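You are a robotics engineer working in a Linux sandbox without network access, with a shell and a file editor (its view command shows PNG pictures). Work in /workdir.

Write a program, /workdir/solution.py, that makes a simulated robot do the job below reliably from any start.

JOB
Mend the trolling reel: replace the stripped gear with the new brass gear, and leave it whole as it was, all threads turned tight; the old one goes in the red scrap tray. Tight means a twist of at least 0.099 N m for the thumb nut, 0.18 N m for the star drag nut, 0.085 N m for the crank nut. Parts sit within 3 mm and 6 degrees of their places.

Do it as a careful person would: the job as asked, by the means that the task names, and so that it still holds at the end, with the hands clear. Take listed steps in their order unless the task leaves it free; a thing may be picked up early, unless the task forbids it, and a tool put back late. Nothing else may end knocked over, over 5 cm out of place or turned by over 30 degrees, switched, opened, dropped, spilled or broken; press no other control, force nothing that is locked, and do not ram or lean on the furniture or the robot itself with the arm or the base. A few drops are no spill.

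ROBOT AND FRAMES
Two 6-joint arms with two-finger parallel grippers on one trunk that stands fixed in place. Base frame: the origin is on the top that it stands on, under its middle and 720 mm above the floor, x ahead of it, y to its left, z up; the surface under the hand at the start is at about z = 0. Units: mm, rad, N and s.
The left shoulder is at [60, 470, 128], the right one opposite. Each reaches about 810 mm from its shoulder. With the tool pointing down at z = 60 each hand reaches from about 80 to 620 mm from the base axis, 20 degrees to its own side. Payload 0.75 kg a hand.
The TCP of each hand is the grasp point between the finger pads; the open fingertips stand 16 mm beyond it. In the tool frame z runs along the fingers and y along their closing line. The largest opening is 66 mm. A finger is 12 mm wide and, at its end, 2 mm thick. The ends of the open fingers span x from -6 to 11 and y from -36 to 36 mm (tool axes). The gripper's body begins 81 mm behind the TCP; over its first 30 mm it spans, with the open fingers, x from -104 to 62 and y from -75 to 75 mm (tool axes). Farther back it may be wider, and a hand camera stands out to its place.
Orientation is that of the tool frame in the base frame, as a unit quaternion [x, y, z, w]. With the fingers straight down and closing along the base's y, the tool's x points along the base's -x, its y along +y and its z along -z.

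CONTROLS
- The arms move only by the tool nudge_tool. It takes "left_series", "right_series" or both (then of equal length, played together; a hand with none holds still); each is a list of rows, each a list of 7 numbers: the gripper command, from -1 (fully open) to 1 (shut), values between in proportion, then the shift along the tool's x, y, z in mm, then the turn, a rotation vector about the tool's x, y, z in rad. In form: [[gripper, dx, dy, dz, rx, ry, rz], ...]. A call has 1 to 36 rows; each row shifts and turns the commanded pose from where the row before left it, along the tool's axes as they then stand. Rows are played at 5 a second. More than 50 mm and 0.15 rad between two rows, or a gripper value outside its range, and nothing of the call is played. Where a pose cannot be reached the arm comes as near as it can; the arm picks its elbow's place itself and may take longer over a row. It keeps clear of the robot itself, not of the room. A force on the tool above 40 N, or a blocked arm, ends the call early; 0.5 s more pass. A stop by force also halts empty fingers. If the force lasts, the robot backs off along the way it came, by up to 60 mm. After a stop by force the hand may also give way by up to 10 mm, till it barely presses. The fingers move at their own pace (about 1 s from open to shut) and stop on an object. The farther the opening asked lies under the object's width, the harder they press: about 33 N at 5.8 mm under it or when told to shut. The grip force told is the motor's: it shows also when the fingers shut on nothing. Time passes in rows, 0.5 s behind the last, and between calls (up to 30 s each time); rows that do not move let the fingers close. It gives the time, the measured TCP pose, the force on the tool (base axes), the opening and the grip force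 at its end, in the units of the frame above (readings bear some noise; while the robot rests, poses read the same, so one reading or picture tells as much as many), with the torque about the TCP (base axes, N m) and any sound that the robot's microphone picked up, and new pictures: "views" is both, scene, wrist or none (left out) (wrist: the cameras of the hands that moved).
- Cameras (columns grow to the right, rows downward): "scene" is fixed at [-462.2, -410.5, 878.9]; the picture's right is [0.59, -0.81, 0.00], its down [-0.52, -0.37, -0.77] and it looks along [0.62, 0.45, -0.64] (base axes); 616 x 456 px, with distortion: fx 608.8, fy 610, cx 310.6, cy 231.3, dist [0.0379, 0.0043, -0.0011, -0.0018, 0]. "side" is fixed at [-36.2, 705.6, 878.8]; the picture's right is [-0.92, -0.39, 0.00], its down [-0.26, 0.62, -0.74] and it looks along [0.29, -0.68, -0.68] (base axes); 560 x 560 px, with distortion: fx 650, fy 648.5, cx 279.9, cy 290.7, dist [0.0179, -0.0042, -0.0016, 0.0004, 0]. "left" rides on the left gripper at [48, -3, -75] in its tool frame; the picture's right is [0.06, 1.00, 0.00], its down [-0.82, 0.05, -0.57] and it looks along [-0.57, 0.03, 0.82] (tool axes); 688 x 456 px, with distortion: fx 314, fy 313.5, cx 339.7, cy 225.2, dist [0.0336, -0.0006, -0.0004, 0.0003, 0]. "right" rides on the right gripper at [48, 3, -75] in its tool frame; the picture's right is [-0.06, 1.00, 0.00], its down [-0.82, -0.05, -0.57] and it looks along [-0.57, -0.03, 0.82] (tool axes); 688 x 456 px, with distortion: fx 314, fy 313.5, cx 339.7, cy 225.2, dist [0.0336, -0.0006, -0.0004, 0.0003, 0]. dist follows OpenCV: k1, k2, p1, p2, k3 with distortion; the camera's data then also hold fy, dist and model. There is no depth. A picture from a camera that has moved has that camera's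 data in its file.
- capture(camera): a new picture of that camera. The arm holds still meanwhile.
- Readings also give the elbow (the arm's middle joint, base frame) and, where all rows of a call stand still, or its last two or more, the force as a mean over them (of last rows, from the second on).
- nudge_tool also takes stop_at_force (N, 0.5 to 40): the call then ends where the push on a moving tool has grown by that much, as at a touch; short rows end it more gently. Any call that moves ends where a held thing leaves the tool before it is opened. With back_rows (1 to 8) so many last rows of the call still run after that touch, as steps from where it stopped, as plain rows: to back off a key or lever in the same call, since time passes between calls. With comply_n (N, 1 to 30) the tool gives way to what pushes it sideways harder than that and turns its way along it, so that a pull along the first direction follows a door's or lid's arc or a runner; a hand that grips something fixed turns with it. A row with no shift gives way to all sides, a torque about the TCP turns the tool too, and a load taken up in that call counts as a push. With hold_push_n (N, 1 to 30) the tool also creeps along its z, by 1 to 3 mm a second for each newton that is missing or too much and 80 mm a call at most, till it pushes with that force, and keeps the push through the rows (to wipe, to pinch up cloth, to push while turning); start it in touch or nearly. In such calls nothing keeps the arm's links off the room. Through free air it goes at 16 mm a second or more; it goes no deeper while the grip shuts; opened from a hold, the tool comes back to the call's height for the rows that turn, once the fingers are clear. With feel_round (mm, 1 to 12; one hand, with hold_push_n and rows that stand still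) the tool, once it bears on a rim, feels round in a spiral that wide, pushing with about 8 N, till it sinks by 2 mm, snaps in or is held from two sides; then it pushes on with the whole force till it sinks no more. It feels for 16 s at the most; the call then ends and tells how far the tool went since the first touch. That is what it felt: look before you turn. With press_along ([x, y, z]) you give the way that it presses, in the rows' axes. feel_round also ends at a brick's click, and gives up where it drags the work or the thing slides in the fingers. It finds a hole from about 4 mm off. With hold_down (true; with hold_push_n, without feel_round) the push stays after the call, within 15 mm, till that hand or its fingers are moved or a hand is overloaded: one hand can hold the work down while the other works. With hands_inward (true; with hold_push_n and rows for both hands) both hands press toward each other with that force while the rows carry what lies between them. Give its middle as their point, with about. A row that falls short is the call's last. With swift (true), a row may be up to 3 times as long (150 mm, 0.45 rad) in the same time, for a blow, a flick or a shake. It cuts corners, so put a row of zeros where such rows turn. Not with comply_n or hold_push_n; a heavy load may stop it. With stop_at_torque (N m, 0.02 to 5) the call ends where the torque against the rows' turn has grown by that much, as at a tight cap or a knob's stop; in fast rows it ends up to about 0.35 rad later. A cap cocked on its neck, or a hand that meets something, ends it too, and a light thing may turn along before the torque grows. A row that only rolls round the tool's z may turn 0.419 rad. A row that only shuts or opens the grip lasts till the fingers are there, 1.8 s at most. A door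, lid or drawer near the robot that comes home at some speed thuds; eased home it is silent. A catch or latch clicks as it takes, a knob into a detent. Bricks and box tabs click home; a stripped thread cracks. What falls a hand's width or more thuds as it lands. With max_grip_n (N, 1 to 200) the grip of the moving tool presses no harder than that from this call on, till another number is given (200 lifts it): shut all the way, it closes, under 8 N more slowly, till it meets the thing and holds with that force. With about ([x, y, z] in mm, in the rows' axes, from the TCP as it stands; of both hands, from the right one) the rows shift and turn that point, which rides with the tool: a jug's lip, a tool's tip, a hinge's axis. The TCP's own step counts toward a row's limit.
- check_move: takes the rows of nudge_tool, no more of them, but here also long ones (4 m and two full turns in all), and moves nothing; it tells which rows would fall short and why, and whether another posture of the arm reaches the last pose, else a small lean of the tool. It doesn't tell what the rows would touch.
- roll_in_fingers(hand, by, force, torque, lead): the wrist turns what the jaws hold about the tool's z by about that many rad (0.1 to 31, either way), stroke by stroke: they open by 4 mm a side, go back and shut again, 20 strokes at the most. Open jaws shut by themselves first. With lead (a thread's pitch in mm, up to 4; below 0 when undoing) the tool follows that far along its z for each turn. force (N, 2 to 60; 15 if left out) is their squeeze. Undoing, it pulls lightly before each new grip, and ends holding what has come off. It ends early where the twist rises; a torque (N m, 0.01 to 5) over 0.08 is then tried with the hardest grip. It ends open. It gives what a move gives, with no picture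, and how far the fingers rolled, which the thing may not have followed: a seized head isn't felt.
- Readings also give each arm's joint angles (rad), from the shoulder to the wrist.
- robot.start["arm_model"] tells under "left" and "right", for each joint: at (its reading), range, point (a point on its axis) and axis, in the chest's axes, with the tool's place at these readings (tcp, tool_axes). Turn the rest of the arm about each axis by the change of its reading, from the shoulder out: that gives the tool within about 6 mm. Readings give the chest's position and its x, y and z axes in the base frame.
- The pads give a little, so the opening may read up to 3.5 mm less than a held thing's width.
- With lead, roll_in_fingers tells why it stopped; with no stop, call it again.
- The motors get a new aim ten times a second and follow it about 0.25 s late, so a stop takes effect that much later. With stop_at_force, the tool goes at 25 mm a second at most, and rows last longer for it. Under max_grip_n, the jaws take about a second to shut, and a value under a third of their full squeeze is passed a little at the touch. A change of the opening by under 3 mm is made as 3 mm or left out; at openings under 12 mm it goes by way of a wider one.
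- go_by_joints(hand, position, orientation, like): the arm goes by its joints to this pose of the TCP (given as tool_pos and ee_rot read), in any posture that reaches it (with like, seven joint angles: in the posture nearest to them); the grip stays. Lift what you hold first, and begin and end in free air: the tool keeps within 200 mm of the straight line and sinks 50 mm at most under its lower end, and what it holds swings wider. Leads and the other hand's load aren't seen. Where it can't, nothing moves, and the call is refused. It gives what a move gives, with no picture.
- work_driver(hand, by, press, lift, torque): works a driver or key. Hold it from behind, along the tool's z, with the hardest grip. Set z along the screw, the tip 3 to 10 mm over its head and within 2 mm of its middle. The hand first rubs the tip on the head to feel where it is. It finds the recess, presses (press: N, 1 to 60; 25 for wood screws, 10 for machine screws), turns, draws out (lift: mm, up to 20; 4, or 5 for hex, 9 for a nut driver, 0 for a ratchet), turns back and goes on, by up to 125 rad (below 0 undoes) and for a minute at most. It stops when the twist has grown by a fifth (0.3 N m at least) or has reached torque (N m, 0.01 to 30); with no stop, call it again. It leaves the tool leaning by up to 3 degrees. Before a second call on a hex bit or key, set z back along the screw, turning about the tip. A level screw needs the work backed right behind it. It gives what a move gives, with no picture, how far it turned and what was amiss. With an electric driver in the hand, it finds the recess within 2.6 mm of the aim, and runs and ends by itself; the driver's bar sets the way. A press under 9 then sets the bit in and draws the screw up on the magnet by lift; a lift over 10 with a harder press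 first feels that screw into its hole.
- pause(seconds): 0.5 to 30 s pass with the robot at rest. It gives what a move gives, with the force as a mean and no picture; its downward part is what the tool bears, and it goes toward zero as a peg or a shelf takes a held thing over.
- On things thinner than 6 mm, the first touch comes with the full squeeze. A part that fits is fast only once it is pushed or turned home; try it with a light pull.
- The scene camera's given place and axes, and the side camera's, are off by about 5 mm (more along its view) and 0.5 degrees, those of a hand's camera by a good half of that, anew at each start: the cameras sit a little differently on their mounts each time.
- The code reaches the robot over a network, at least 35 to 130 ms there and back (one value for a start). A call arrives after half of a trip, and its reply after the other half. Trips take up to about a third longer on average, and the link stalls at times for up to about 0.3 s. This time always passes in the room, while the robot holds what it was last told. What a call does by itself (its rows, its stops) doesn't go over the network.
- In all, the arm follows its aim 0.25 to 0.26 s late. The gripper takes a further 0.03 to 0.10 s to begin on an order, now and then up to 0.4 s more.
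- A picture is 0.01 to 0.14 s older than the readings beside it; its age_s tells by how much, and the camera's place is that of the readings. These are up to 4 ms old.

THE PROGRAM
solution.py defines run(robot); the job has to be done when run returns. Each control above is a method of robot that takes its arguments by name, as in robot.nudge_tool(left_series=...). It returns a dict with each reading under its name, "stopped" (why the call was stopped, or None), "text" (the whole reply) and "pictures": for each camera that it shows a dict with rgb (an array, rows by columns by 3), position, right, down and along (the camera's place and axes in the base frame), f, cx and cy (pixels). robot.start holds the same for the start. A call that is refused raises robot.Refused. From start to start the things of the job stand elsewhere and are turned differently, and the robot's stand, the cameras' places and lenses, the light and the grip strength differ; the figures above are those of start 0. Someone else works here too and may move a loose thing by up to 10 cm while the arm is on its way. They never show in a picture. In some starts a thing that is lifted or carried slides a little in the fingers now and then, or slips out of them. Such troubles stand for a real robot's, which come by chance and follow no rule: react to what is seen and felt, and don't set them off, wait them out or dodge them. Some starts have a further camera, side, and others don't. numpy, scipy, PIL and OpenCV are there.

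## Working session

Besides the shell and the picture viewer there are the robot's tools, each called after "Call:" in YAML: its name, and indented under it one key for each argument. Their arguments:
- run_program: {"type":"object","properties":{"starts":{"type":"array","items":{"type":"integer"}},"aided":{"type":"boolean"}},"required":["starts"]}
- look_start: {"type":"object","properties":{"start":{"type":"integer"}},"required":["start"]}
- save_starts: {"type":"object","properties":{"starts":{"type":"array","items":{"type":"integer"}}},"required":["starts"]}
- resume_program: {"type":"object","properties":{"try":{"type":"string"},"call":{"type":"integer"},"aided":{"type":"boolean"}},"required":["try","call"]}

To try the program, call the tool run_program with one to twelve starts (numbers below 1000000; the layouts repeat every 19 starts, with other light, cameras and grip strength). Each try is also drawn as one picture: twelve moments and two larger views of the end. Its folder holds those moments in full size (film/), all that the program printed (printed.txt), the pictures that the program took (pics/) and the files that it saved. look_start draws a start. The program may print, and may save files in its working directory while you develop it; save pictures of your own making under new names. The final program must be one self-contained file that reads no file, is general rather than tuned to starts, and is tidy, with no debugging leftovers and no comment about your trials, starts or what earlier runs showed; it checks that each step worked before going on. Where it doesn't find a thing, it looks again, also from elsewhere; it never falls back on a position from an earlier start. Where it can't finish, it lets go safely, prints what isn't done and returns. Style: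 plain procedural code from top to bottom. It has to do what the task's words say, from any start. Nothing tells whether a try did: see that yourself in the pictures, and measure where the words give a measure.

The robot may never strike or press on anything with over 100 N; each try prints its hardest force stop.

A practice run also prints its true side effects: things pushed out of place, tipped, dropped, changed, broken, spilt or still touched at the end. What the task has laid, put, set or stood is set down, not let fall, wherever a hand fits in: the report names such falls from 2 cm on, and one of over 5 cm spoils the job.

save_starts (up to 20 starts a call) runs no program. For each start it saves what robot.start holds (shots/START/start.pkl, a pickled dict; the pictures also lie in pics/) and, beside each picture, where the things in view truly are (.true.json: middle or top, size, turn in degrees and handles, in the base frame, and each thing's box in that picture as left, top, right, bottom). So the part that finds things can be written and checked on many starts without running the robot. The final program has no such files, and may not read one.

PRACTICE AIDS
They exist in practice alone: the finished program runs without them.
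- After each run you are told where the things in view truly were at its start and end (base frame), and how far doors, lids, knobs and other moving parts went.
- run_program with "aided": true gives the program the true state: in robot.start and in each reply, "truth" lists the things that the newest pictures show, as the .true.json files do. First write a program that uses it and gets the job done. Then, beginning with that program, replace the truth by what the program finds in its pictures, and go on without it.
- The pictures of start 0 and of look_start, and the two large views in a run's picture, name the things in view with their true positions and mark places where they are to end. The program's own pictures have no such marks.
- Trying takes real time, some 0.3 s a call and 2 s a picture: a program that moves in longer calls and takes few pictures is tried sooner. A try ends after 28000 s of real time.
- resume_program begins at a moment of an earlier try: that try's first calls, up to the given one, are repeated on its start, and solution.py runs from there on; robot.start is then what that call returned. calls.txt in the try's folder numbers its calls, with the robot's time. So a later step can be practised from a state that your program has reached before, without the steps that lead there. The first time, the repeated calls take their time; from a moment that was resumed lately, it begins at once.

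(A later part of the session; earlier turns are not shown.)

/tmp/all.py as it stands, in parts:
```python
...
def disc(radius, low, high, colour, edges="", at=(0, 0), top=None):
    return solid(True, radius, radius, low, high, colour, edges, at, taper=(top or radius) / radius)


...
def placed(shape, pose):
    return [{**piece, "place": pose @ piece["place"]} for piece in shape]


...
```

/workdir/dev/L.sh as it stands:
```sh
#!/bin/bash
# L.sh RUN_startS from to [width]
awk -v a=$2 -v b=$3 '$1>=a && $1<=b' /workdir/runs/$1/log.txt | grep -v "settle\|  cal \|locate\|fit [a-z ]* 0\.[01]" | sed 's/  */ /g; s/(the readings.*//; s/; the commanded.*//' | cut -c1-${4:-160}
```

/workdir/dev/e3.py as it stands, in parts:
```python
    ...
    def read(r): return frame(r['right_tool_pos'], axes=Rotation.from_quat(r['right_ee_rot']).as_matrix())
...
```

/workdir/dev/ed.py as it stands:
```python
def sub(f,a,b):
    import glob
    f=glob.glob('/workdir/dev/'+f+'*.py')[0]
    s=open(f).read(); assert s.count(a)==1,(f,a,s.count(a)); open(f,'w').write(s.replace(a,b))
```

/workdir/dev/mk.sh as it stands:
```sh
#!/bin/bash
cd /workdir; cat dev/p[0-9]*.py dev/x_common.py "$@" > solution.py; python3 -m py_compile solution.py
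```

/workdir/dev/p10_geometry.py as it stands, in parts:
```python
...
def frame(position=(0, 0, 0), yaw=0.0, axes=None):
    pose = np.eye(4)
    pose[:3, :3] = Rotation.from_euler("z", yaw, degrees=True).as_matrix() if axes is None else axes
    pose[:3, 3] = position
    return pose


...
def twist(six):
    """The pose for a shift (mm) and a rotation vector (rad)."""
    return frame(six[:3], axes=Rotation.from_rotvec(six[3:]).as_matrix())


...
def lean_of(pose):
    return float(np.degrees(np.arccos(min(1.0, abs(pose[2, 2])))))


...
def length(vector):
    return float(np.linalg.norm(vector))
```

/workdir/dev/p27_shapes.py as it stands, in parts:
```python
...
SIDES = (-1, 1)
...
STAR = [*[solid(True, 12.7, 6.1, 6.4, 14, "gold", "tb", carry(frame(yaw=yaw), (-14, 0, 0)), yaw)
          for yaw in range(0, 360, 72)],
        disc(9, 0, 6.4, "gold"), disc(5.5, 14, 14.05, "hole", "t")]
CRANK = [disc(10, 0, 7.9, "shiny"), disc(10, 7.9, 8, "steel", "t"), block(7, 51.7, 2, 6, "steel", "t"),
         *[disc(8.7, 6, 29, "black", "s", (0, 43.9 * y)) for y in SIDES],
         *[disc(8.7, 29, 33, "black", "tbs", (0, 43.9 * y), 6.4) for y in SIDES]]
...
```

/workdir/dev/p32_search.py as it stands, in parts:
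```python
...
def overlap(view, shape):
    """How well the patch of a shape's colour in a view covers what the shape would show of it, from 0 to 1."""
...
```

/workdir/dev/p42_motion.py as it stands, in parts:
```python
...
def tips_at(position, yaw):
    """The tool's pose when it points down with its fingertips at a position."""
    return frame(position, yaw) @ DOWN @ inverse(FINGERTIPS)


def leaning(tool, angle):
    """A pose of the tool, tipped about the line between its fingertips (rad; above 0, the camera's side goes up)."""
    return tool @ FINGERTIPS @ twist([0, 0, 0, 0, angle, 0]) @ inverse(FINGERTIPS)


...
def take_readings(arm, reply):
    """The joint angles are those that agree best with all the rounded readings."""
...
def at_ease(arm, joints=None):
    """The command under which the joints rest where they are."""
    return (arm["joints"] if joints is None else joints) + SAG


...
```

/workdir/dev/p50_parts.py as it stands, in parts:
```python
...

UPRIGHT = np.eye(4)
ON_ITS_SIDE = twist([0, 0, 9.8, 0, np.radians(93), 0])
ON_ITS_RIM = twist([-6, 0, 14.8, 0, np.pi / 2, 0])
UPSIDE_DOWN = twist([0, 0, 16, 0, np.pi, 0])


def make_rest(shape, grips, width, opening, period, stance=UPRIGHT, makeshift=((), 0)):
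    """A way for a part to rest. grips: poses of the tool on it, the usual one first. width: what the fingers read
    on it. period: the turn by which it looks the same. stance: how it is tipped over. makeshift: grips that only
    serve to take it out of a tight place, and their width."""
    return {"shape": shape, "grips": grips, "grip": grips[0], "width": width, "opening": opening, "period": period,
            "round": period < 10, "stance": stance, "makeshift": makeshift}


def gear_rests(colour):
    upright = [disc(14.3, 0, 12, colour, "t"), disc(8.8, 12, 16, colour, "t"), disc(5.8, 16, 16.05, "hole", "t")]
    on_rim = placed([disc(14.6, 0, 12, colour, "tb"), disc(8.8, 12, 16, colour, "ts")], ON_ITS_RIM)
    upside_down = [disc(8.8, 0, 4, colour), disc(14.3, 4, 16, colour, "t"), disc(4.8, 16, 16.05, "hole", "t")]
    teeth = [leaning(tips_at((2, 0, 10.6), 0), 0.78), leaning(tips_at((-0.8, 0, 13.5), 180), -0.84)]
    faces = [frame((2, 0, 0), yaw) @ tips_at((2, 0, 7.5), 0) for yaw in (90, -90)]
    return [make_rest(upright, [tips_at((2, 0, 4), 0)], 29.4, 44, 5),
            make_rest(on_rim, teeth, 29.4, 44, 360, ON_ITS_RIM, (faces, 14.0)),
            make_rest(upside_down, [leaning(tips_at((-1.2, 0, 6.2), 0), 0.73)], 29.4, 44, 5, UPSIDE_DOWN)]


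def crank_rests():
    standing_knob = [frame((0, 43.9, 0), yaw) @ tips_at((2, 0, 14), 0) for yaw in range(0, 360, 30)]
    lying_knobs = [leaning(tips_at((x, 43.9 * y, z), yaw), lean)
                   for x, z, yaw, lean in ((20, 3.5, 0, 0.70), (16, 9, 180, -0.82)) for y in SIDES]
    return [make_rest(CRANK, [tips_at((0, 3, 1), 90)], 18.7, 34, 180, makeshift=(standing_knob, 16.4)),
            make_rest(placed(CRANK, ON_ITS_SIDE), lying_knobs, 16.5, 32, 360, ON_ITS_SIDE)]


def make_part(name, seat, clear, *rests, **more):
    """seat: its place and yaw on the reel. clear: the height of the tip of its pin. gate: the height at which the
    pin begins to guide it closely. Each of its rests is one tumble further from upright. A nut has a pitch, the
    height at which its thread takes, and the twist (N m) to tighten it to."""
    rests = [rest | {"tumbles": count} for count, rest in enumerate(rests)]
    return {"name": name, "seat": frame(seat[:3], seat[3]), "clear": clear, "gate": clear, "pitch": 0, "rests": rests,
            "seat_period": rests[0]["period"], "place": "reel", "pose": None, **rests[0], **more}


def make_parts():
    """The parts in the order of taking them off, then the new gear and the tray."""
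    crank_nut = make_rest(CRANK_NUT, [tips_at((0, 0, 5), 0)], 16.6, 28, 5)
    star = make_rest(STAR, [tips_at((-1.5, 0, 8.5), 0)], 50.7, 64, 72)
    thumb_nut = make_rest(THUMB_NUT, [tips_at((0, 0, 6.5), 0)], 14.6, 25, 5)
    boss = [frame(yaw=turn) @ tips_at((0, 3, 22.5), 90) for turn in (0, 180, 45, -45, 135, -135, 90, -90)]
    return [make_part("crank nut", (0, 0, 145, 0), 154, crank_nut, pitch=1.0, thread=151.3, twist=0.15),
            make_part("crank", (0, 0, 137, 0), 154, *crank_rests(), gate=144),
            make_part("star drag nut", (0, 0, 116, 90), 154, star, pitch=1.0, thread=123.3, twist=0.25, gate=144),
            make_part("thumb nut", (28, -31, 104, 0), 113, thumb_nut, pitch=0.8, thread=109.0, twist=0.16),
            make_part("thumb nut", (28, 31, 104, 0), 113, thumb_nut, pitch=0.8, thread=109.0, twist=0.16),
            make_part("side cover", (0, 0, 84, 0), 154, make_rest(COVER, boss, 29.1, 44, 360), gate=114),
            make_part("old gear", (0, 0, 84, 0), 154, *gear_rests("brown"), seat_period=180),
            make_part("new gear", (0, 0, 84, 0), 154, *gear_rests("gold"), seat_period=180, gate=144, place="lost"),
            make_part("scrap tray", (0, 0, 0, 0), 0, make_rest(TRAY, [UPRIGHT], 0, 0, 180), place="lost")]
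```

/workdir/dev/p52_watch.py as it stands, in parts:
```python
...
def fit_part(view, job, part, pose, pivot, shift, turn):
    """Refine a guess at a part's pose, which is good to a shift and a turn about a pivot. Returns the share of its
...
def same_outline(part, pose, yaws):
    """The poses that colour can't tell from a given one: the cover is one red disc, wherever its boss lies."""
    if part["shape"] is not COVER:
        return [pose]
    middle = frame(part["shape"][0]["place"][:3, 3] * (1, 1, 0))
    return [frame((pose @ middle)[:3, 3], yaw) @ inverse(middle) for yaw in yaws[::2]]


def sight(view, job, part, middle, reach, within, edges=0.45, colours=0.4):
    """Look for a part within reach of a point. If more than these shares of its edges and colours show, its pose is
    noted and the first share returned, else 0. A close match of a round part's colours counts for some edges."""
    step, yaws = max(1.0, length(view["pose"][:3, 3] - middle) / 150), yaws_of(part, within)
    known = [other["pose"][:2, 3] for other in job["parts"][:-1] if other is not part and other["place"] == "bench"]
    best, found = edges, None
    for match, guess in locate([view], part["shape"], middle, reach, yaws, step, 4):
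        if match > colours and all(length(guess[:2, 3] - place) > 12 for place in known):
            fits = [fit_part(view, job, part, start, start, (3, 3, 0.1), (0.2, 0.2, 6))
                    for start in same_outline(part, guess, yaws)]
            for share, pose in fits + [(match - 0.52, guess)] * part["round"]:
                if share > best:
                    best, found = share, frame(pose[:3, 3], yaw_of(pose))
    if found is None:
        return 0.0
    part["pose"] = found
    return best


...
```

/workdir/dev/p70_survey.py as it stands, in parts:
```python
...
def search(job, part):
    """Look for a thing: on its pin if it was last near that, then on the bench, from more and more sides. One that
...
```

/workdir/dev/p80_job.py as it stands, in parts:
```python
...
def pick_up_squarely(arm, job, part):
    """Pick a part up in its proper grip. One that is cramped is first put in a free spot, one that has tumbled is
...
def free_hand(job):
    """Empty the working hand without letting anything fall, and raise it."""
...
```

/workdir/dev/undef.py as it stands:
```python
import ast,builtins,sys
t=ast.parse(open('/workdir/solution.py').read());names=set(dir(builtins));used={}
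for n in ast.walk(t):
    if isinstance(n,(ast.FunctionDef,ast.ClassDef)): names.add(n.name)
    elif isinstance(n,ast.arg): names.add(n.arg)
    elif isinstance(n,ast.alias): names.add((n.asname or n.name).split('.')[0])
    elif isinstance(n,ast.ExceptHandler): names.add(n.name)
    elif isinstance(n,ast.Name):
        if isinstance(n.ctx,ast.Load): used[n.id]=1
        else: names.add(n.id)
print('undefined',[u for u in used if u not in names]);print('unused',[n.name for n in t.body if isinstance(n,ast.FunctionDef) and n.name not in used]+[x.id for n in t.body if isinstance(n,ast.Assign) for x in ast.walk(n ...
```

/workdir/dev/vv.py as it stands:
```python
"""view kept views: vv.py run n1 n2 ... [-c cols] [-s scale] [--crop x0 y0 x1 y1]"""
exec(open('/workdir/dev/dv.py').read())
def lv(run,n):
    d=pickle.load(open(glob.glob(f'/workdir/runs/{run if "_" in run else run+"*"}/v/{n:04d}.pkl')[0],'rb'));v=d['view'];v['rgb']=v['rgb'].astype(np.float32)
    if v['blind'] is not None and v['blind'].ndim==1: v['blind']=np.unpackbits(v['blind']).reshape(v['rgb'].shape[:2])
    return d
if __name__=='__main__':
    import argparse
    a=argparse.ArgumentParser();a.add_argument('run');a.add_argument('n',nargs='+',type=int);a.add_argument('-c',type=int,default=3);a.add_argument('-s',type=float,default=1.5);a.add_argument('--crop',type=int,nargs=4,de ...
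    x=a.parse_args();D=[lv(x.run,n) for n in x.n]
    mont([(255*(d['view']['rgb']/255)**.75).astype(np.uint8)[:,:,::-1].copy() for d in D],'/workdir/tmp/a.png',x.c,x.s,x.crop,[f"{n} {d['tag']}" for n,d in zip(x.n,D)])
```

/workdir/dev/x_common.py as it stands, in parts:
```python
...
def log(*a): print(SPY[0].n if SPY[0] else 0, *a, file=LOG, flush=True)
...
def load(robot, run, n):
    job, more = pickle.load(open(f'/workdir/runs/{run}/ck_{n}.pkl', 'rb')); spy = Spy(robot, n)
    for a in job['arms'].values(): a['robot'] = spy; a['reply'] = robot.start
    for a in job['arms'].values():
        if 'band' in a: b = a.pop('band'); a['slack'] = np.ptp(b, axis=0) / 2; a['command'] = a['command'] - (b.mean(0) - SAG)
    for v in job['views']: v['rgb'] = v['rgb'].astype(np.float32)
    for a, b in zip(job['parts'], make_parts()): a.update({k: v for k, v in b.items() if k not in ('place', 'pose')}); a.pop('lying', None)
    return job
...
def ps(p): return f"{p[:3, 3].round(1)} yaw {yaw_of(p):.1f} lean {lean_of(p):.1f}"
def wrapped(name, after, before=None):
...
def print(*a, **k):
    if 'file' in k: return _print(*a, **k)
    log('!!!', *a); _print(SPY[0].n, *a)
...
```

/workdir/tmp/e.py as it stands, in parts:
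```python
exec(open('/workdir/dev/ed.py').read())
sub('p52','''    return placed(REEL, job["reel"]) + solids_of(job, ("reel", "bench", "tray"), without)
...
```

View /workdir/tmp/a.png

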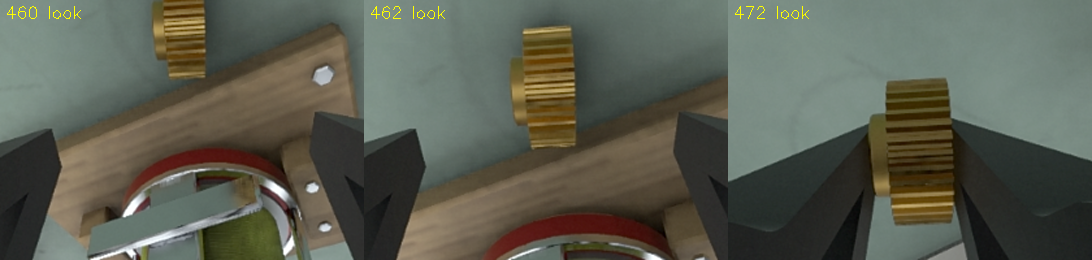

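```bash
cd /workdir; python3 - <<'E'
exec(open('/workdir/dev/ed.py').read())
sub('p50', '(faces, 14.0)', '(faces, 15.0)')
sub('p52', '''            fits = [fit_part(view, job, part, start, start, (3, 3, 0.1), (0.2, 0.2, 6))
                    for start in same_outline(part, guess, yaws)]
''', '''            last = [part["pose"]] if length((part["pose"] - guess)[:3, 3]) < 8 else []
            fits = [fit_part(view, job, part, start, start, (3, 3, 0.1), (0.2, 0.2, 6))
                    for start in same_outline(part, guess, yaws) + last]
''')
E
cat > dev/t_conf.py <<'E'
"""confirm on logged pick_up views: new result against the logged one"""
exec(open('/workdir/dev/vv.py').read().rsplit("if __name__",1)[0])
import re,os,collections
D=collections.defaultdict(list)
for run in sorted(sum((glob.glob('/workdir/runs/'+a+'*') for a in sys.argv[1:]),[])):
    name=None;best={}
    for l in open(run+'/log.txt'):
        m=re.match(r'(\d+) [<>] (\w+) ?(.*?)( right| left)?$',l)
        if m: name=m[3] if m[2]=='pick_up' and '>' in l else None
        m=re.match(r'(\d+) +fit ([a-z ]+) ([\d.]+) \d+ \[ *(\S+) +(\S+)',l)
        if m and name==m[2] and float(m[3])>best.get(int(m[1]),(0,))[0]: best[int(m[1])]=(float(m[3]),name,float(m[4]),float(m[5]))
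    for n,(s,name,x,y) in best.items():
        d=lv(os.path.basename(run),n);job=d['job'];job['arms']={}
        p=min([q for q in job['parts'] if q['name']==name],key=lambda q:length(q['pose'][:2,3]-(x,y)))
        for q,f in zip(job['parts'],make_parts()): q['shape']=f['rests'][q['tumbles']]['shape']
        r=sight(d['view'],job,p,p['pose'][:3,3],8,18,.22,.3);e=length(p['pose'][:2,3]-(x,y));D[name].append(e)
        if e>0.8: print(os.path.basename(run),n,name,s,(x,y),'->%.2f'%r,p['pose'][:2,3].round(1))
for k,v in D.items(): print(k,len(v),'%.2f %.2f'%(np.median(v),max(v)))
E
python3 dev/t_conf.py 056 055_start102 2>&1 | tail -22
```

```text
056_start1023 462 new gear 0.39 (203.4, -136.8) ->0.85 [ 207.5 -138.4]
old gear 12 0.04 0.23
new gear 22 0.04 4.44
side cover 14 0.04 0.07
thumb nut 28 0.04 0.06
star drag nut 14 0.05 0.06
crank 18 0.03 0.06
crank nut 14 0.04 0.07
```

```bash
cd /workdir; python3 - <<'E'
import glob,re
for f in sorted(glob.glob('runs/0[2-5]*/log.txt')):
    r=int(f.split('/')[1][:3])
    if r not in (29,38,43,46,51,55): continue
    L=open(f).read().split('\n');T={int(l.split()[0]):float(l.split()[1]) for l in open(f.replace('log.txt','calls.txt')) if l[0].isdigit()}
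    for i,l in enumerate(L):
        m=re.search(r'(\d+) !!! Trouble: the (.*) has slipped',l)
        if m:
            g=[x for x in L[:i] if ' grip t ' in x][-1];ph=[x for x in L[:i] if ' > ' in x][-1].split()[2]
            s=[x for x in L[i:] if '< search' in x or 'Trouble' in x][1]
            row=re.search(r'row (\d+)',L[i-1])
            print(f.split('/')[1][:3],f.split('start')[1][:-8],m[1],m[2],ph,'calls',int(m[1])-int(g.split()[0]),'row',row and row[1],'from',re.sub(' +',' ',g.split('tip')[1].split('yaw')[0]),'->',re.sub(' +',' ',s.split('search')[-1].split('yaw')[0])[:40])
E
```

```text
029 14 854 crank put_on calls 2 row 5 from  [ 136.8 -252.3 2.3]  -> 906 !!! Trouble: the crank is nowhere to
029 2 852 crank put_on calls 2 row 10 from  [270.6 -83.5 4.8]  ->  4 bench [222.7 -93.2 -0. ] 
029 5 529 new gear pick_up calls 1 row 6 from  [ 97.2 -286.7 3.7]  ->  4 bench [ 95.7 -291.4 -0. ] 
038 100 928 crank put_on calls 2 row 5 from  [ 167.6 -326.7 0.1]  ->  4 bench [ 154.2 -307.3 0.8] 
038 101 516 new gear put_on calls 2 row 7 from  [ 11.2 -148. 4.2]  ->  4 bench [ 10.9 -143.6 0. ] 
043 123 127 crank set_down calls 2 row 5 from  [ 94.1 8.5 138.7]  ->  3 reel [ 94. 6. 137.4] 
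046 1002 483 new gear pick_up calls 1 row 5 from  [ 81.7 -203.8 4.7]  ->  7 bench [ 90.4 -201.1 -0. ] 
046 1004 220 star drag nut take_off calls 2 row 7 from  [ 114.4 -102.7 143.8]  ->  3 reel [ 114. -104. 122.4] 
046 1004 260 star drag nut set_down calls 4 row 11 from  [ 115.5 -103.2 145.5]  ->  4 bench [ -24.2 -144. -0. ] 
046 1006 539 new gear pick_up calls 1 row 2 from  [ 139.4 -331.7 10.8]  ->  10 bench [ 136.7 -349.9 -0. ] 
051 1016 393 side cover take_off calls 1 row 7 from  [114.1 -4.4 106.7]  ->  3 reel [114. -8. 84.3] 
051 1019 401 thumb nut take_off calls 2 row 4 from  [129.8 -85.9 113.7]  ->  6 bench [ 89.5 -87.8 0. ] 
055 1023 208 star drag nut set_down calls 3 row 6 from  [ 102.7 -110.4 140.6]  ->  12 bench [ -24.5 -249.7 -0. ] 
055 1023 445 new gear put_on calls 2 row 8 from  [235.6 -96.6 3.8]  ->  8 bench [ 207.7 -138.5 -0. ] 
055 1024 841 crank put_on calls 2 row 12 from  [ 196.8 -312.3 0.4]  ->  8 bench [ 305. -438.1 0. ] 
```

```bash
cd /workdir; dev/L.sh 055_start1023 208 226 120 | cut -c1-120 | head -12; python3 dev/vv.py 055_start1023 $(ls runs/055_start1023/v | awk -F. '$1>208 && $1<225 {print $1+0}' | tail -2) -c 2 -s 1 --crop 0 0 688 456
```

```text
208 # nudge_tool heard: thud | stopped in row 6 (right hand): the held thing left the tool
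208 !!! Trouble: the star drag nut has slipped out of the fingers.
208 > free_hand
211 < free_hand 3
211 > search star drag nut
214 on pin False match 0.00
223 fit star drag nut 0.86 65 [ -24.5 -249.7 -0. ] yaw -132.7 lean 0.0 by [-2.9 -0.5 -0. ] 
223 < search 12 bench [ -24.5 -249.7 -0. ] yaw -132.7 lean 0.0
223 CHECKPOINT park star drag nut t 435.5 03:20
224 spot [ 60. -270. 0.] yaw 60.0 lean 0.0
224 > take_off thumb nut right
```

View /workdir/tmp/a.png

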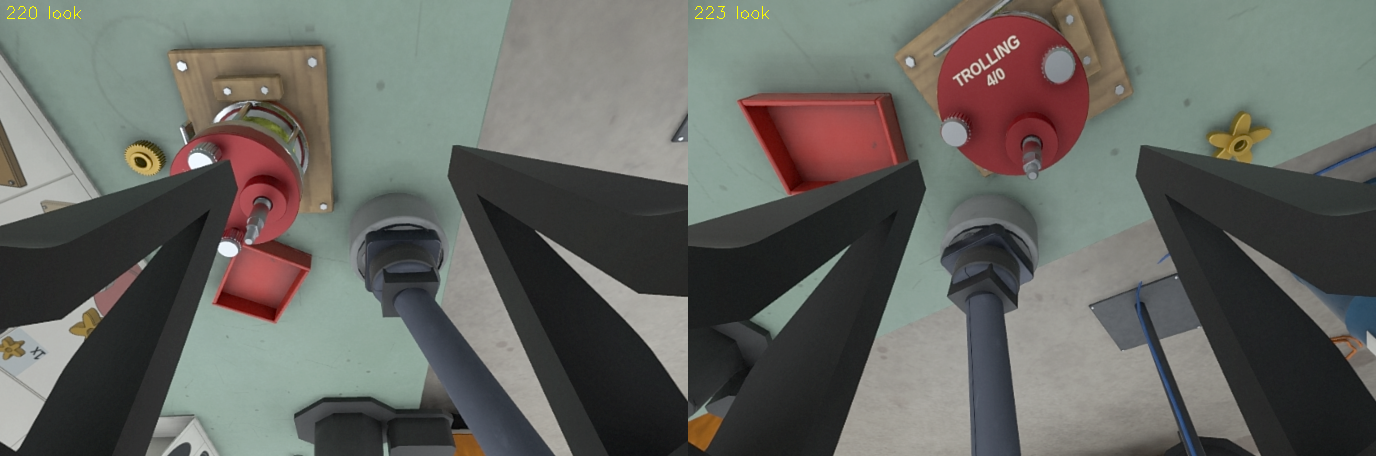

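```bash
cd /workdir; python3 dev/vv.py 055_start1023 223 -c 1 -s 5 --crop 500 95 600 180; cp tmp/a.png tmp/b.png; N=$(awk '/> search star/{f=1} f&&/< search/{print $1; f=0}' runs/046_start1004/log.txt | tail -1); echo $N; python3 dev/vv.py 046_start1004 $N -c 1 -s 1 --crop 0 0 688 456; python3 -c "
import cv2,numpy as np
a=cv2.imread('tmp/a.png');b=cv2.imread('tmp/b.png');b=cv2.resize(b,(int(b.shape[1]*a.shape[0]/b.shape[0]),a.shape[0]));cv2.imwrite('tmp/a.png',np.hstack([b,a]))"
```

```text
267
```

View /workdir/tmp/a.png

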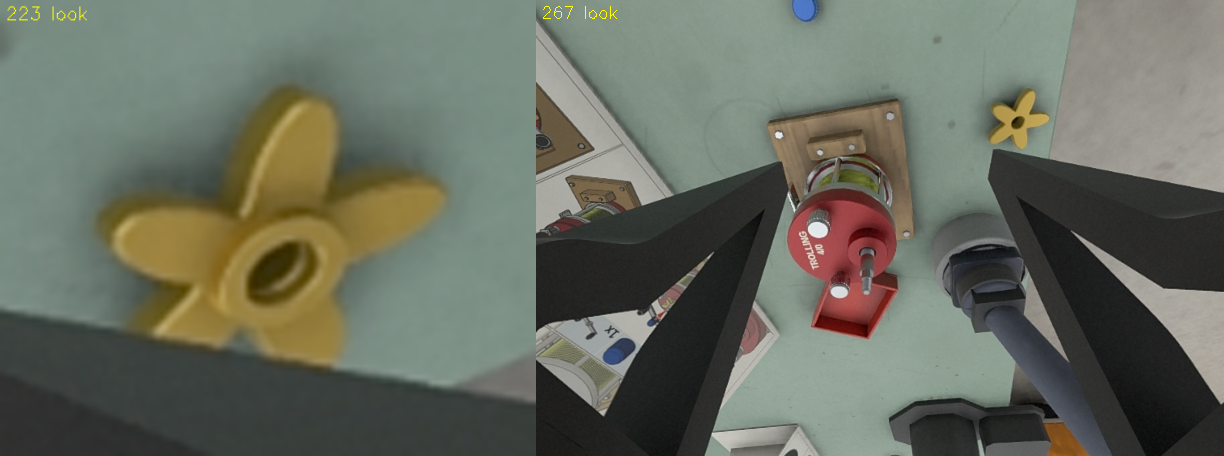

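```bash
cd /workdir; python3 - <<'E'
exec(open('/workdir/dev/ed.py').read())
sub('p50', '''UPRIGHT = np.eye(4)
ON_ITS_SIDE = twist([0, 0, 9.8, 0, np.radians(93), 0])
ON_ITS_RIM = twist([-6, 0, 14.8, 0, np.pi / 2, 0])
UPSIDE_DOWN = twist([0, 0, 16, 0, np.pi, 0])

''', '''UPRIGHT = np.eye(4)


def tipped(degrees, x, z):
    """The stance of a part that is tipped over about its y, with its foot then at x and z."""
    return twist([x, 0, z, 0, np.radians(degrees), 0])

''')
s=open('/workdir/dev/p50_parts.py').read()
a=s.index('def gear_rests');b=s.index('def make_part(')
s=s[:a]+'''def gear_rests(colour):
    upright = [disc(14.3, 0, 12, colour, "t"), disc(8.8, 12, 16, colour, "t"), disc(5.8, 16, 16.05, "hole", "t")]
    on_rim, body = tipped(90, -6, 14.8), [disc(14.6, 0, 12, colour, "tb"), disc(8.8, 12, 16, colour, "ts")]
    upside_down = [disc(8.8, 0, 4, colour), disc(14.3, 4, 16, colour, "t"), disc(4.8, 16, 16.05, "hole", "t")]
    teeth = [leaning(tips_at((2, 0, 10.6), 0), 0.78), leaning(tips_at((-0.8, 0, 13.5), 180), -0.84)]
    faces = [frame((2, 0, 0), yaw) @ tips_at((2, 0, 7.5), 0) for yaw in (90, -90)]
    return [make_rest(upright, [tips_at((2, 0, 4), 0)], 29.4, 44, 5),
            make_rest(placed(body, on_rim), teeth, 29.4, 44, 360, on_rim, (faces, 15.0)),
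            make_rest(upside_down, [leaning(tips_at((-1.2, 0, 6.2), 0), 0.73)], 29.4, 44, 5, tipped(180, 0, 16))]


def star_rests():
    on_two_lobes = tipped(90, -10.2, 22.2)
    upside_down = [*placed(STAR[:5], frame((0, 0, -6.4), 180)), disc(9, 7.6, 14, "gold", "t"), STAR[-1]]
    lobes = [leaning(tips_at((1.5, 0, 24.5), 0), 0.78), leaning(tips_at((-3, 0, 28.2), 180), -0.84)]
    return [make_rest(STAR, [tips_at((-1.5, 0, 8.5), 0)], 50.7, 64, 72),
            make_rest(placed(STAR, on_two_lobes), lobes, 50.7, 64, 360, on_two_lobes),
            make_rest(upside_down, [leaning(tips_at((6.2, 0, 1.8), 0), 0.70)], 50.7, 64, 72, tipped(180, 0, 14))]


def crank_rests():
    on_its_side = tipped(93, 0, 9.8)
    standing_knob = [frame((0, 43.9, 0), yaw) @ tips_at((2, 0, 14), 0) for yaw in range(0, 360, 30)]
    lying_knobs = [leaning(tips_at((x, 43.9 * y, z), yaw), lean)
                   for x, z, yaw, lean in ((20, 3.5, 0, 0.70), (16, 9, 180, -0.82)) for y in SIDES]
    return [make_rest(CRANK, [tips_at((0, 3, 1), 90)], 18.7, 34, 180, makeshift=(standing_knob, 16.4)),
            make_rest(placed(CRANK, on_its_side), lying_knobs, 16.5, 32, 360, on_its_side)]


'''+s[b:]
s=s.replace('''    star = make_rest(STAR, [tips_at((-1.5, 0, 8.5), 0)], 50.7, 64, 72)
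''','').replace('''154, star, pitch=1.0, thread=123.3, twist=0.25, gate=144),''','''154, *star_rests(), pitch=1.0, thread=123.3, twist=0.25,
                      gate=144),''')
open('/workdir/dev/p50_parts.py','w').write(s)
E
cat > dev/e29.py <<'E'
wrapped('best_grip', lambda r, n, arm, job, part, pose: log('   best_grip', n, ps(r), 'lean %.0f' % lean_of(part['grip']), part['cramped'], part['tumbles']))
wrapped('sight', lambda r, n, view, job, part, *a, **k: log('   sight', part['tumbles'], '%.2f' % r, 'cov %.2f' % overlap(view, placed(part['shape'], part['pose'])), ps(part['pose'])))
def resumed(robot, run, ck, n):
    job = load(robot, run, ck); SPY[0].n = n; arm = job['arm'] = job['arms']['right']
    for a in job['arms'].values(): take_readings(a, robot.start); a['command'] = at_ease(a); a['grip'] = 1 - 2 * a['width'] / 66
    return job, arm
def run(robot):
    job, arm = resumed(robot, '055_start1023', 223, 223)
    part = job['parts'][2]
    try:
        search(job, part); pick_up_squarely(arm, job, part)
    except RuntimeError as e: print(e)
    free_hand(job)
E
dev/mk.sh dev/e29.py
```

```text
(no output)
```

Call:
resume_program:
  try: "055_start1023"
  call: 223
  aided: true

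```text
start 1023: the program ran to its end; ended at 649 s after 109 calls; force stops 0; side effects: none; picture: runs/057_start1023/film.png
truly, at the start (base frame, mm): new brass gear middle [238.0, -98.0, 8.0], turned -79.0 degrees; reel side cover middle [125.0, -110.0, 100.0], turned -90.0 degrees; reel crank middle [105.0, -110.0, 154.0], turned -90.0 degrees; thumb nut middle [133.0, -79.0, 113.0], turned -90.0 degrees; thumb nut middle [133.0, -141.0, 113.0], turned -90.0 degrees; star drag nut middle [105.0, -112.0, 123.0], turned -90.0 degrees; crank nut middle [105.0, -110.0, 153.0], turned -90.0 degrees; red scrap tray top [157.0, 59.0, 4.0], turned -120.0 degrees; rod handle leaflet middle [444.0, 630.0, 133.0], turned -90.0 degrees; reel leaflet middle [400.0, -77.0, 133.0], turned -84.0 degrees; reel seat middle [176.0, 765.0, 36.0], turned -74.0 degrees; blue trim ring middle [40.0, 633.0, 4.0], turned -121.0 degrees
truly, at the end (base frame, mm): new brass gear middle [238.0, -98.0, 8.0], turned -79.0 degrees; reel side cover middle [125.0, -110.0, 100.0], turned -90.0 degrees; reel crank middle [243.0, -373.0, 17.0], turned -150.0 degrees; thumb nut middle [133.0, -79.0, 113.0], turned -90.0 degrees; thumb nut middle [133.0, -141.0, 113.0], turned -90.0 degrees; star drag nut middle [62.0, -264.0, 7.0], turned 96.0 degrees; crank nut middle [273.0, -435.0, 8.0], turned 180.0 degrees; red scrap tray top [157.0, 59.0, 4.0], turned -120.0 degrees; rod handle leaflet middle [444.0, 630.0, 133.0], turned -90.0 degrees; red scrap tray middle [157.0, 59.0, 13.0], turned -120.0 degrees; reel leaflet middle [400.0, -77.0, 133.0], turned -84.0 degrees
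```

```bash
cd /workdir; dev/L.sh 057_start1023 223 340 170 | grep "sight\|best_grip\|grip t\|held\|!!!\|spot\|push\|< search" | sed 's/ F \[.*//; s/ lean 0.0//; s/grip t [0-9.]* //; s/push to \([-0-9.]*\) t [0-9.]*/push \1/' | cut -c1-110 | head -60; grep "fit star" runs/057_start1023/log.txt | sed 's/.* T /T /' | uniq | head -20
```

```text
227 sight 0 0.69 cov 0.88 [ -25.8 -254. -0. ] yaw -132.8
227 sight 1 0.38 cov 0.39 [ -19.2 -254.4 -0. ] yaw -132.2
227 sight 2 0.97 cov 0.93 [ -26.6 -252.2 -0. ] yaw -168.7
230 sight 0 0.38 cov 0.87 [ -26.2 -253.4 -0. ] yaw 156.3
230 sight 1 0.00 cov 0.30 [ -26.6 -252.2 -0. ] yaw -168.7
230 sight 2 0.81 cov 0.92 [ -27. -251.9 -0. ] yaw -168.5
230 < search 7 bench [ -27. -251.9 -0. ] yaw -168.5
231 best_grip 1 [ -27. -251.9 -0. ] yaw -168.5 lean 40 False 2
236 sight 2 0.84 cov 0.93 [ -26.7 -251.6 -0.1] yaw -168.8
238 sight 2 0.70 cov 0.92 [ -26.6 -251.5 -0.1] yaw -168.7
241 push 2.7 tip [ -32.9 -251.9 3.5] yaw -168.9 lean 40.0 w 66.0 0.0
242 push 1.1 tip [ -32.9 -252.1 2.5] yaw -168.4 lean 40.2 w 66.0 0.0
243 push -0.6 tip [ -32.8 -252. 2.4] yaw -168.5 lean 40.1 w 66.0 0.1
244 tip [ -32.3 -252.3 2.8] yaw -168.5 lean 40.1 w 50.4 33.0
248 spot [ 15. -270. 0.] yaw -180.0
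252 held True [22.8 -0.5 18.8] [ 0.2 -0.5 0.1] moved [ 0.7 -0.6 -1.7 -0.2 -0.5 -0.1] w 50.4
254 push 30.6 tip [ 14.2 -269.9 30.6] yaw -179.9 lean 49.5 w 50.4 33.0
255 push 29.2 tip [ 13.9 -270. 29.4] yaw -180.0 lean 49.3 w 50.4 32.7
256 push 27.8 tip [ 14.1 -270.1 29.2] yaw 179.9 lean 49.3 w 50.4 33.0
260 sight 1 0.86 cov 0.95 [ 15.6 -270.2 -0.1] yaw 179.5
265 sight 0 0.00 cov 0.30 [ 15.6 -270.2 -0.1] yaw 179.5
265 sight 1 0.88 cov 0.90 [ 17.6 -270. 0. ] yaw 179.9
265 sight 2 0.00 cov 0.24 [ 15.6 -270.2 -0.1] yaw 179.5
268 sight 0 0.00 cov 0.23 [ 17.6 -270. 0. ] yaw 179.9
268 sight 1 0.80 cov 0.91 [ 17.1 -269.6 0. ] yaw 179.6
268 sight 2 0.00 cov 0.29 [ 17.6 -270. 0. ] yaw 179.9
268 < search 8 bench [ 17.1 -269.6 0. ] yaw 179.6
269 best_grip 1 [ 17.1 -269.6 0. ] yaw 179.6 lean 45 False 1
274 sight 1 0.77 cov 0.87 [ 17.5 -269.6 0. ] yaw 179.6
276 sight 1 0.76 cov 0.85 [ 17.5 -269.6 0.1] yaw 179.7
279 tip [ 15.5 -269.3 24.7] yaw 179.7 lean 44.5 w 50.4 32.8
283 spot [ 90. -270. 0.] yaw 0.0
287 held True [ 7.5 -0. 10. ] [-0.2 -0.4 -0.1] moved [-0.5 -0. -0.1 -0. -0.6 0.2] w 50.4
290 push 13.4 tip [ 89.1 -269.7 13.4] yaw -0.0 lean 44.9 w 50.4 33.3
291 push 12.0 tip [ 88.7 -269.4 13.1] yaw -0.4 lean 44.9 w 50.4 33.0
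295 sight 0 0.77 cov 0.94 [ 88.9 -269. 0.5] yaw -0.2
300 sight 0 0.97 cov 0.91 [ 89.9 -270.1 0.5] yaw -0.2
300 sight 1 0.37 cov 0.34 [ 83.5 -267.7 0.5] yaw -1.1
300 sight 2 0.77 cov 0.90 [ 90.3 -268.4 -0. ] yaw -36.2
303 sight 0 0.67 cov 0.92 [ 89.8 -270.2 -0.1] yaw -0.2
303 sight 1 0.00 cov 0.28 [ 89.9 -270.1 0.5] yaw -0.2
303 sight 2 0.55 cov 0.92 [ 90.4 -267.2 0. ] yaw -36.3
303 < search 8 bench [ 89.8 -270.2 -0.1] yaw -0.2
304 best_grip 1 [ 89.8 -270.2 -0.1] yaw -0.2 lean 0 False 0
309 sight 0 0.78 cov 0.94 [ 89.2 -269.4 -0.2] yaw -0.2
311 sight 0 0.79 cov 0.95 [ 89.5 -269.5 -0.3] yaw -0.1
314 tip [ 87.8 -269.7 8.2] yaw -0.1 w 50.4 32.7
317 spot [ 60. -270. 0.] yaw 60.0
321 held True [-1.7 -0.1 8.9] [ 0.1 0.4 -0.3] moved [ 0. -0.1 -0.4 -0.1 0.4 0.2] w 50.4
324 push 9.9 tip [ 59.6 -271.3 10.4] yaw 59.6 lean 0.6 w 50.4 32.9
325 push 8.5 tip [ 59.1 -271.3 8.6] yaw 59.8 lean 0.6 w 50.4 32.3
326 push 7.1 tip [ 59.2 -270.9 8.4] yaw 59.8 lean 0.7 w 50.4 32.9
330 sight 0 0.78 cov 0.93 [ 60.2 -269.1 -0.6] yaw 60.0
227    fit star drag nut 0.69 40 [ -25.8 -254.    -0. ] yaw -132.8 lean 0.0 by [-0.1  0.9 -0. ] 
227    fit star drag nut 0.69 40 [ -25.8 -253.9   -0. ] yaw -132.8 lean 0.0 by [-1.3 -4.2 -0. ] 
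227    fit star drag nut 0.38 18 [ -19.2 -254.4   -0. ] yaw -132.2 lean 0.0 by [ 0.7 -1.5 -0. ] 
227    fit star drag nut 0.21 13 [ -25.3 -249.2   -0. ] yaw -131.4 lean 0.0 by [-0.8  0.6  0. ] 
227    fit star drag nut 0.97 68 [ -26.6 -252.2   -0. ] yaw -168.7 lean 0.0 by [-0.9  0.7 -0. ] 
227    fit star drag nut 0.12 13 [ -17.6 -249.8   -0. ] yaw -126.7 lean 0.0 by [ 7. -0. -0.] 
230    fit star drag nut 0.38 62 [ -26.2 -253.4   -0. ] yaw 156.3 lean 0.0 by [ 0.2  1.  -0. ] 
230    fit star drag nut 0.15 24 [ -26.9 -252.    -0. ] yaw -168.9 lean 0.0 by [-0.3  0.2  0. ] 
230    fit star drag nut 0.13 12 [ -26.3 -262.5   -0. ] yaw 8.4 lean 0.0 by [ 2.5 -0.9 -0. ] 
230    fit star drag nut 0.81 151 [ -27.  -251.9   -0. ] yaw -168.5 lean 0.1 by [-0.6  1.3 -0. ] 
230    fit star drag nut 0.81 151 [ -27.  -251.9   -0. ] yaw -168.5 lean 0.1 by [-0.4  0.3 -0. ] 
236    fit star drag nut 0.83 130 [ -26.7 -251.6   -0.1] yaw -168.8 lean 0.1 by [ 0.5  0.5 -0.1] 
236    fit star drag nut 0.84 132 [ -26.7 -251.6   -0.1] yaw -168.8 lean 0.1 by [ 0.4  0.3 -0.1] 
238    fit star drag nut 0.70 178 [ -26.6 -251.5   -0.1] yaw -168.7 lean 0.1 by [0.  0.1 0. ] 
T [21.0, -270.0] z30.0 yaw -90.0 tilt 90
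T [22.0, -269.0] z-15.0 yaw -90.0 tilt 90
T [93.0, -267.0] z44.0 yaw 36.0 tilt 1
T [94.0, -266.0] z0.0 yaw 36.0 tilt 0
T [62.0, -266.0] z45.0 yaw 96.0 tilt 0
T [62.0, -264.0] z0.0 yaw 96.0 tilt 0
```

```bash
cd /workdir && ls dev | head -80 && cat dev/p[0-9]*.py | wc && cat dev/p[0-9]*.py | awk 'length>120' | head; python3 dev/undef.py
```

```text
L.sh
ba.py
base0.py
dv.py
e1.py
e10.py
e11.py
e12.py
e13.py
e14.py
e15.py
e16.py
e17.py
e18.py
e19.py
e2.py
e20.py
e21.py
e22.py
e23.py
e24.py
e25.py
e26.py
e27.py
e28.py
e29.py
e3.py
e4.py
e5.py
e6.py
e7.py
e8.py
e9.py
ed.py
held.py
m0.py
m1.py
m2.py
m3.py
m4.py
mk.sh
mont.py
moves.py
old
p10_geometry.py
p20_solids.py
p25_colours.py
p27_shapes.py
p30_vision.py
p32_search.py
p34_fingers.py
p40_arm.py
p42_motion.py
p44_look.py
p50_parts.py
p52_watch.py
p54_plan.py
p60_bench.py
p62_reel.py
p70_survey.py
p80_job.py
plot.py
rc.py
rcv.sh
rs.py
stats.py
t3.py
t_block.py
t_col.py
t_conf.py
t_g2.py
t_gear.py
t_id.py
t_iou.py
t_lay.py
t_lean.py
t_loc.py
t_loc2.py
t_nut.py
t_park.py
   1730   10776   85353
undefined []
unused ['snap']
```

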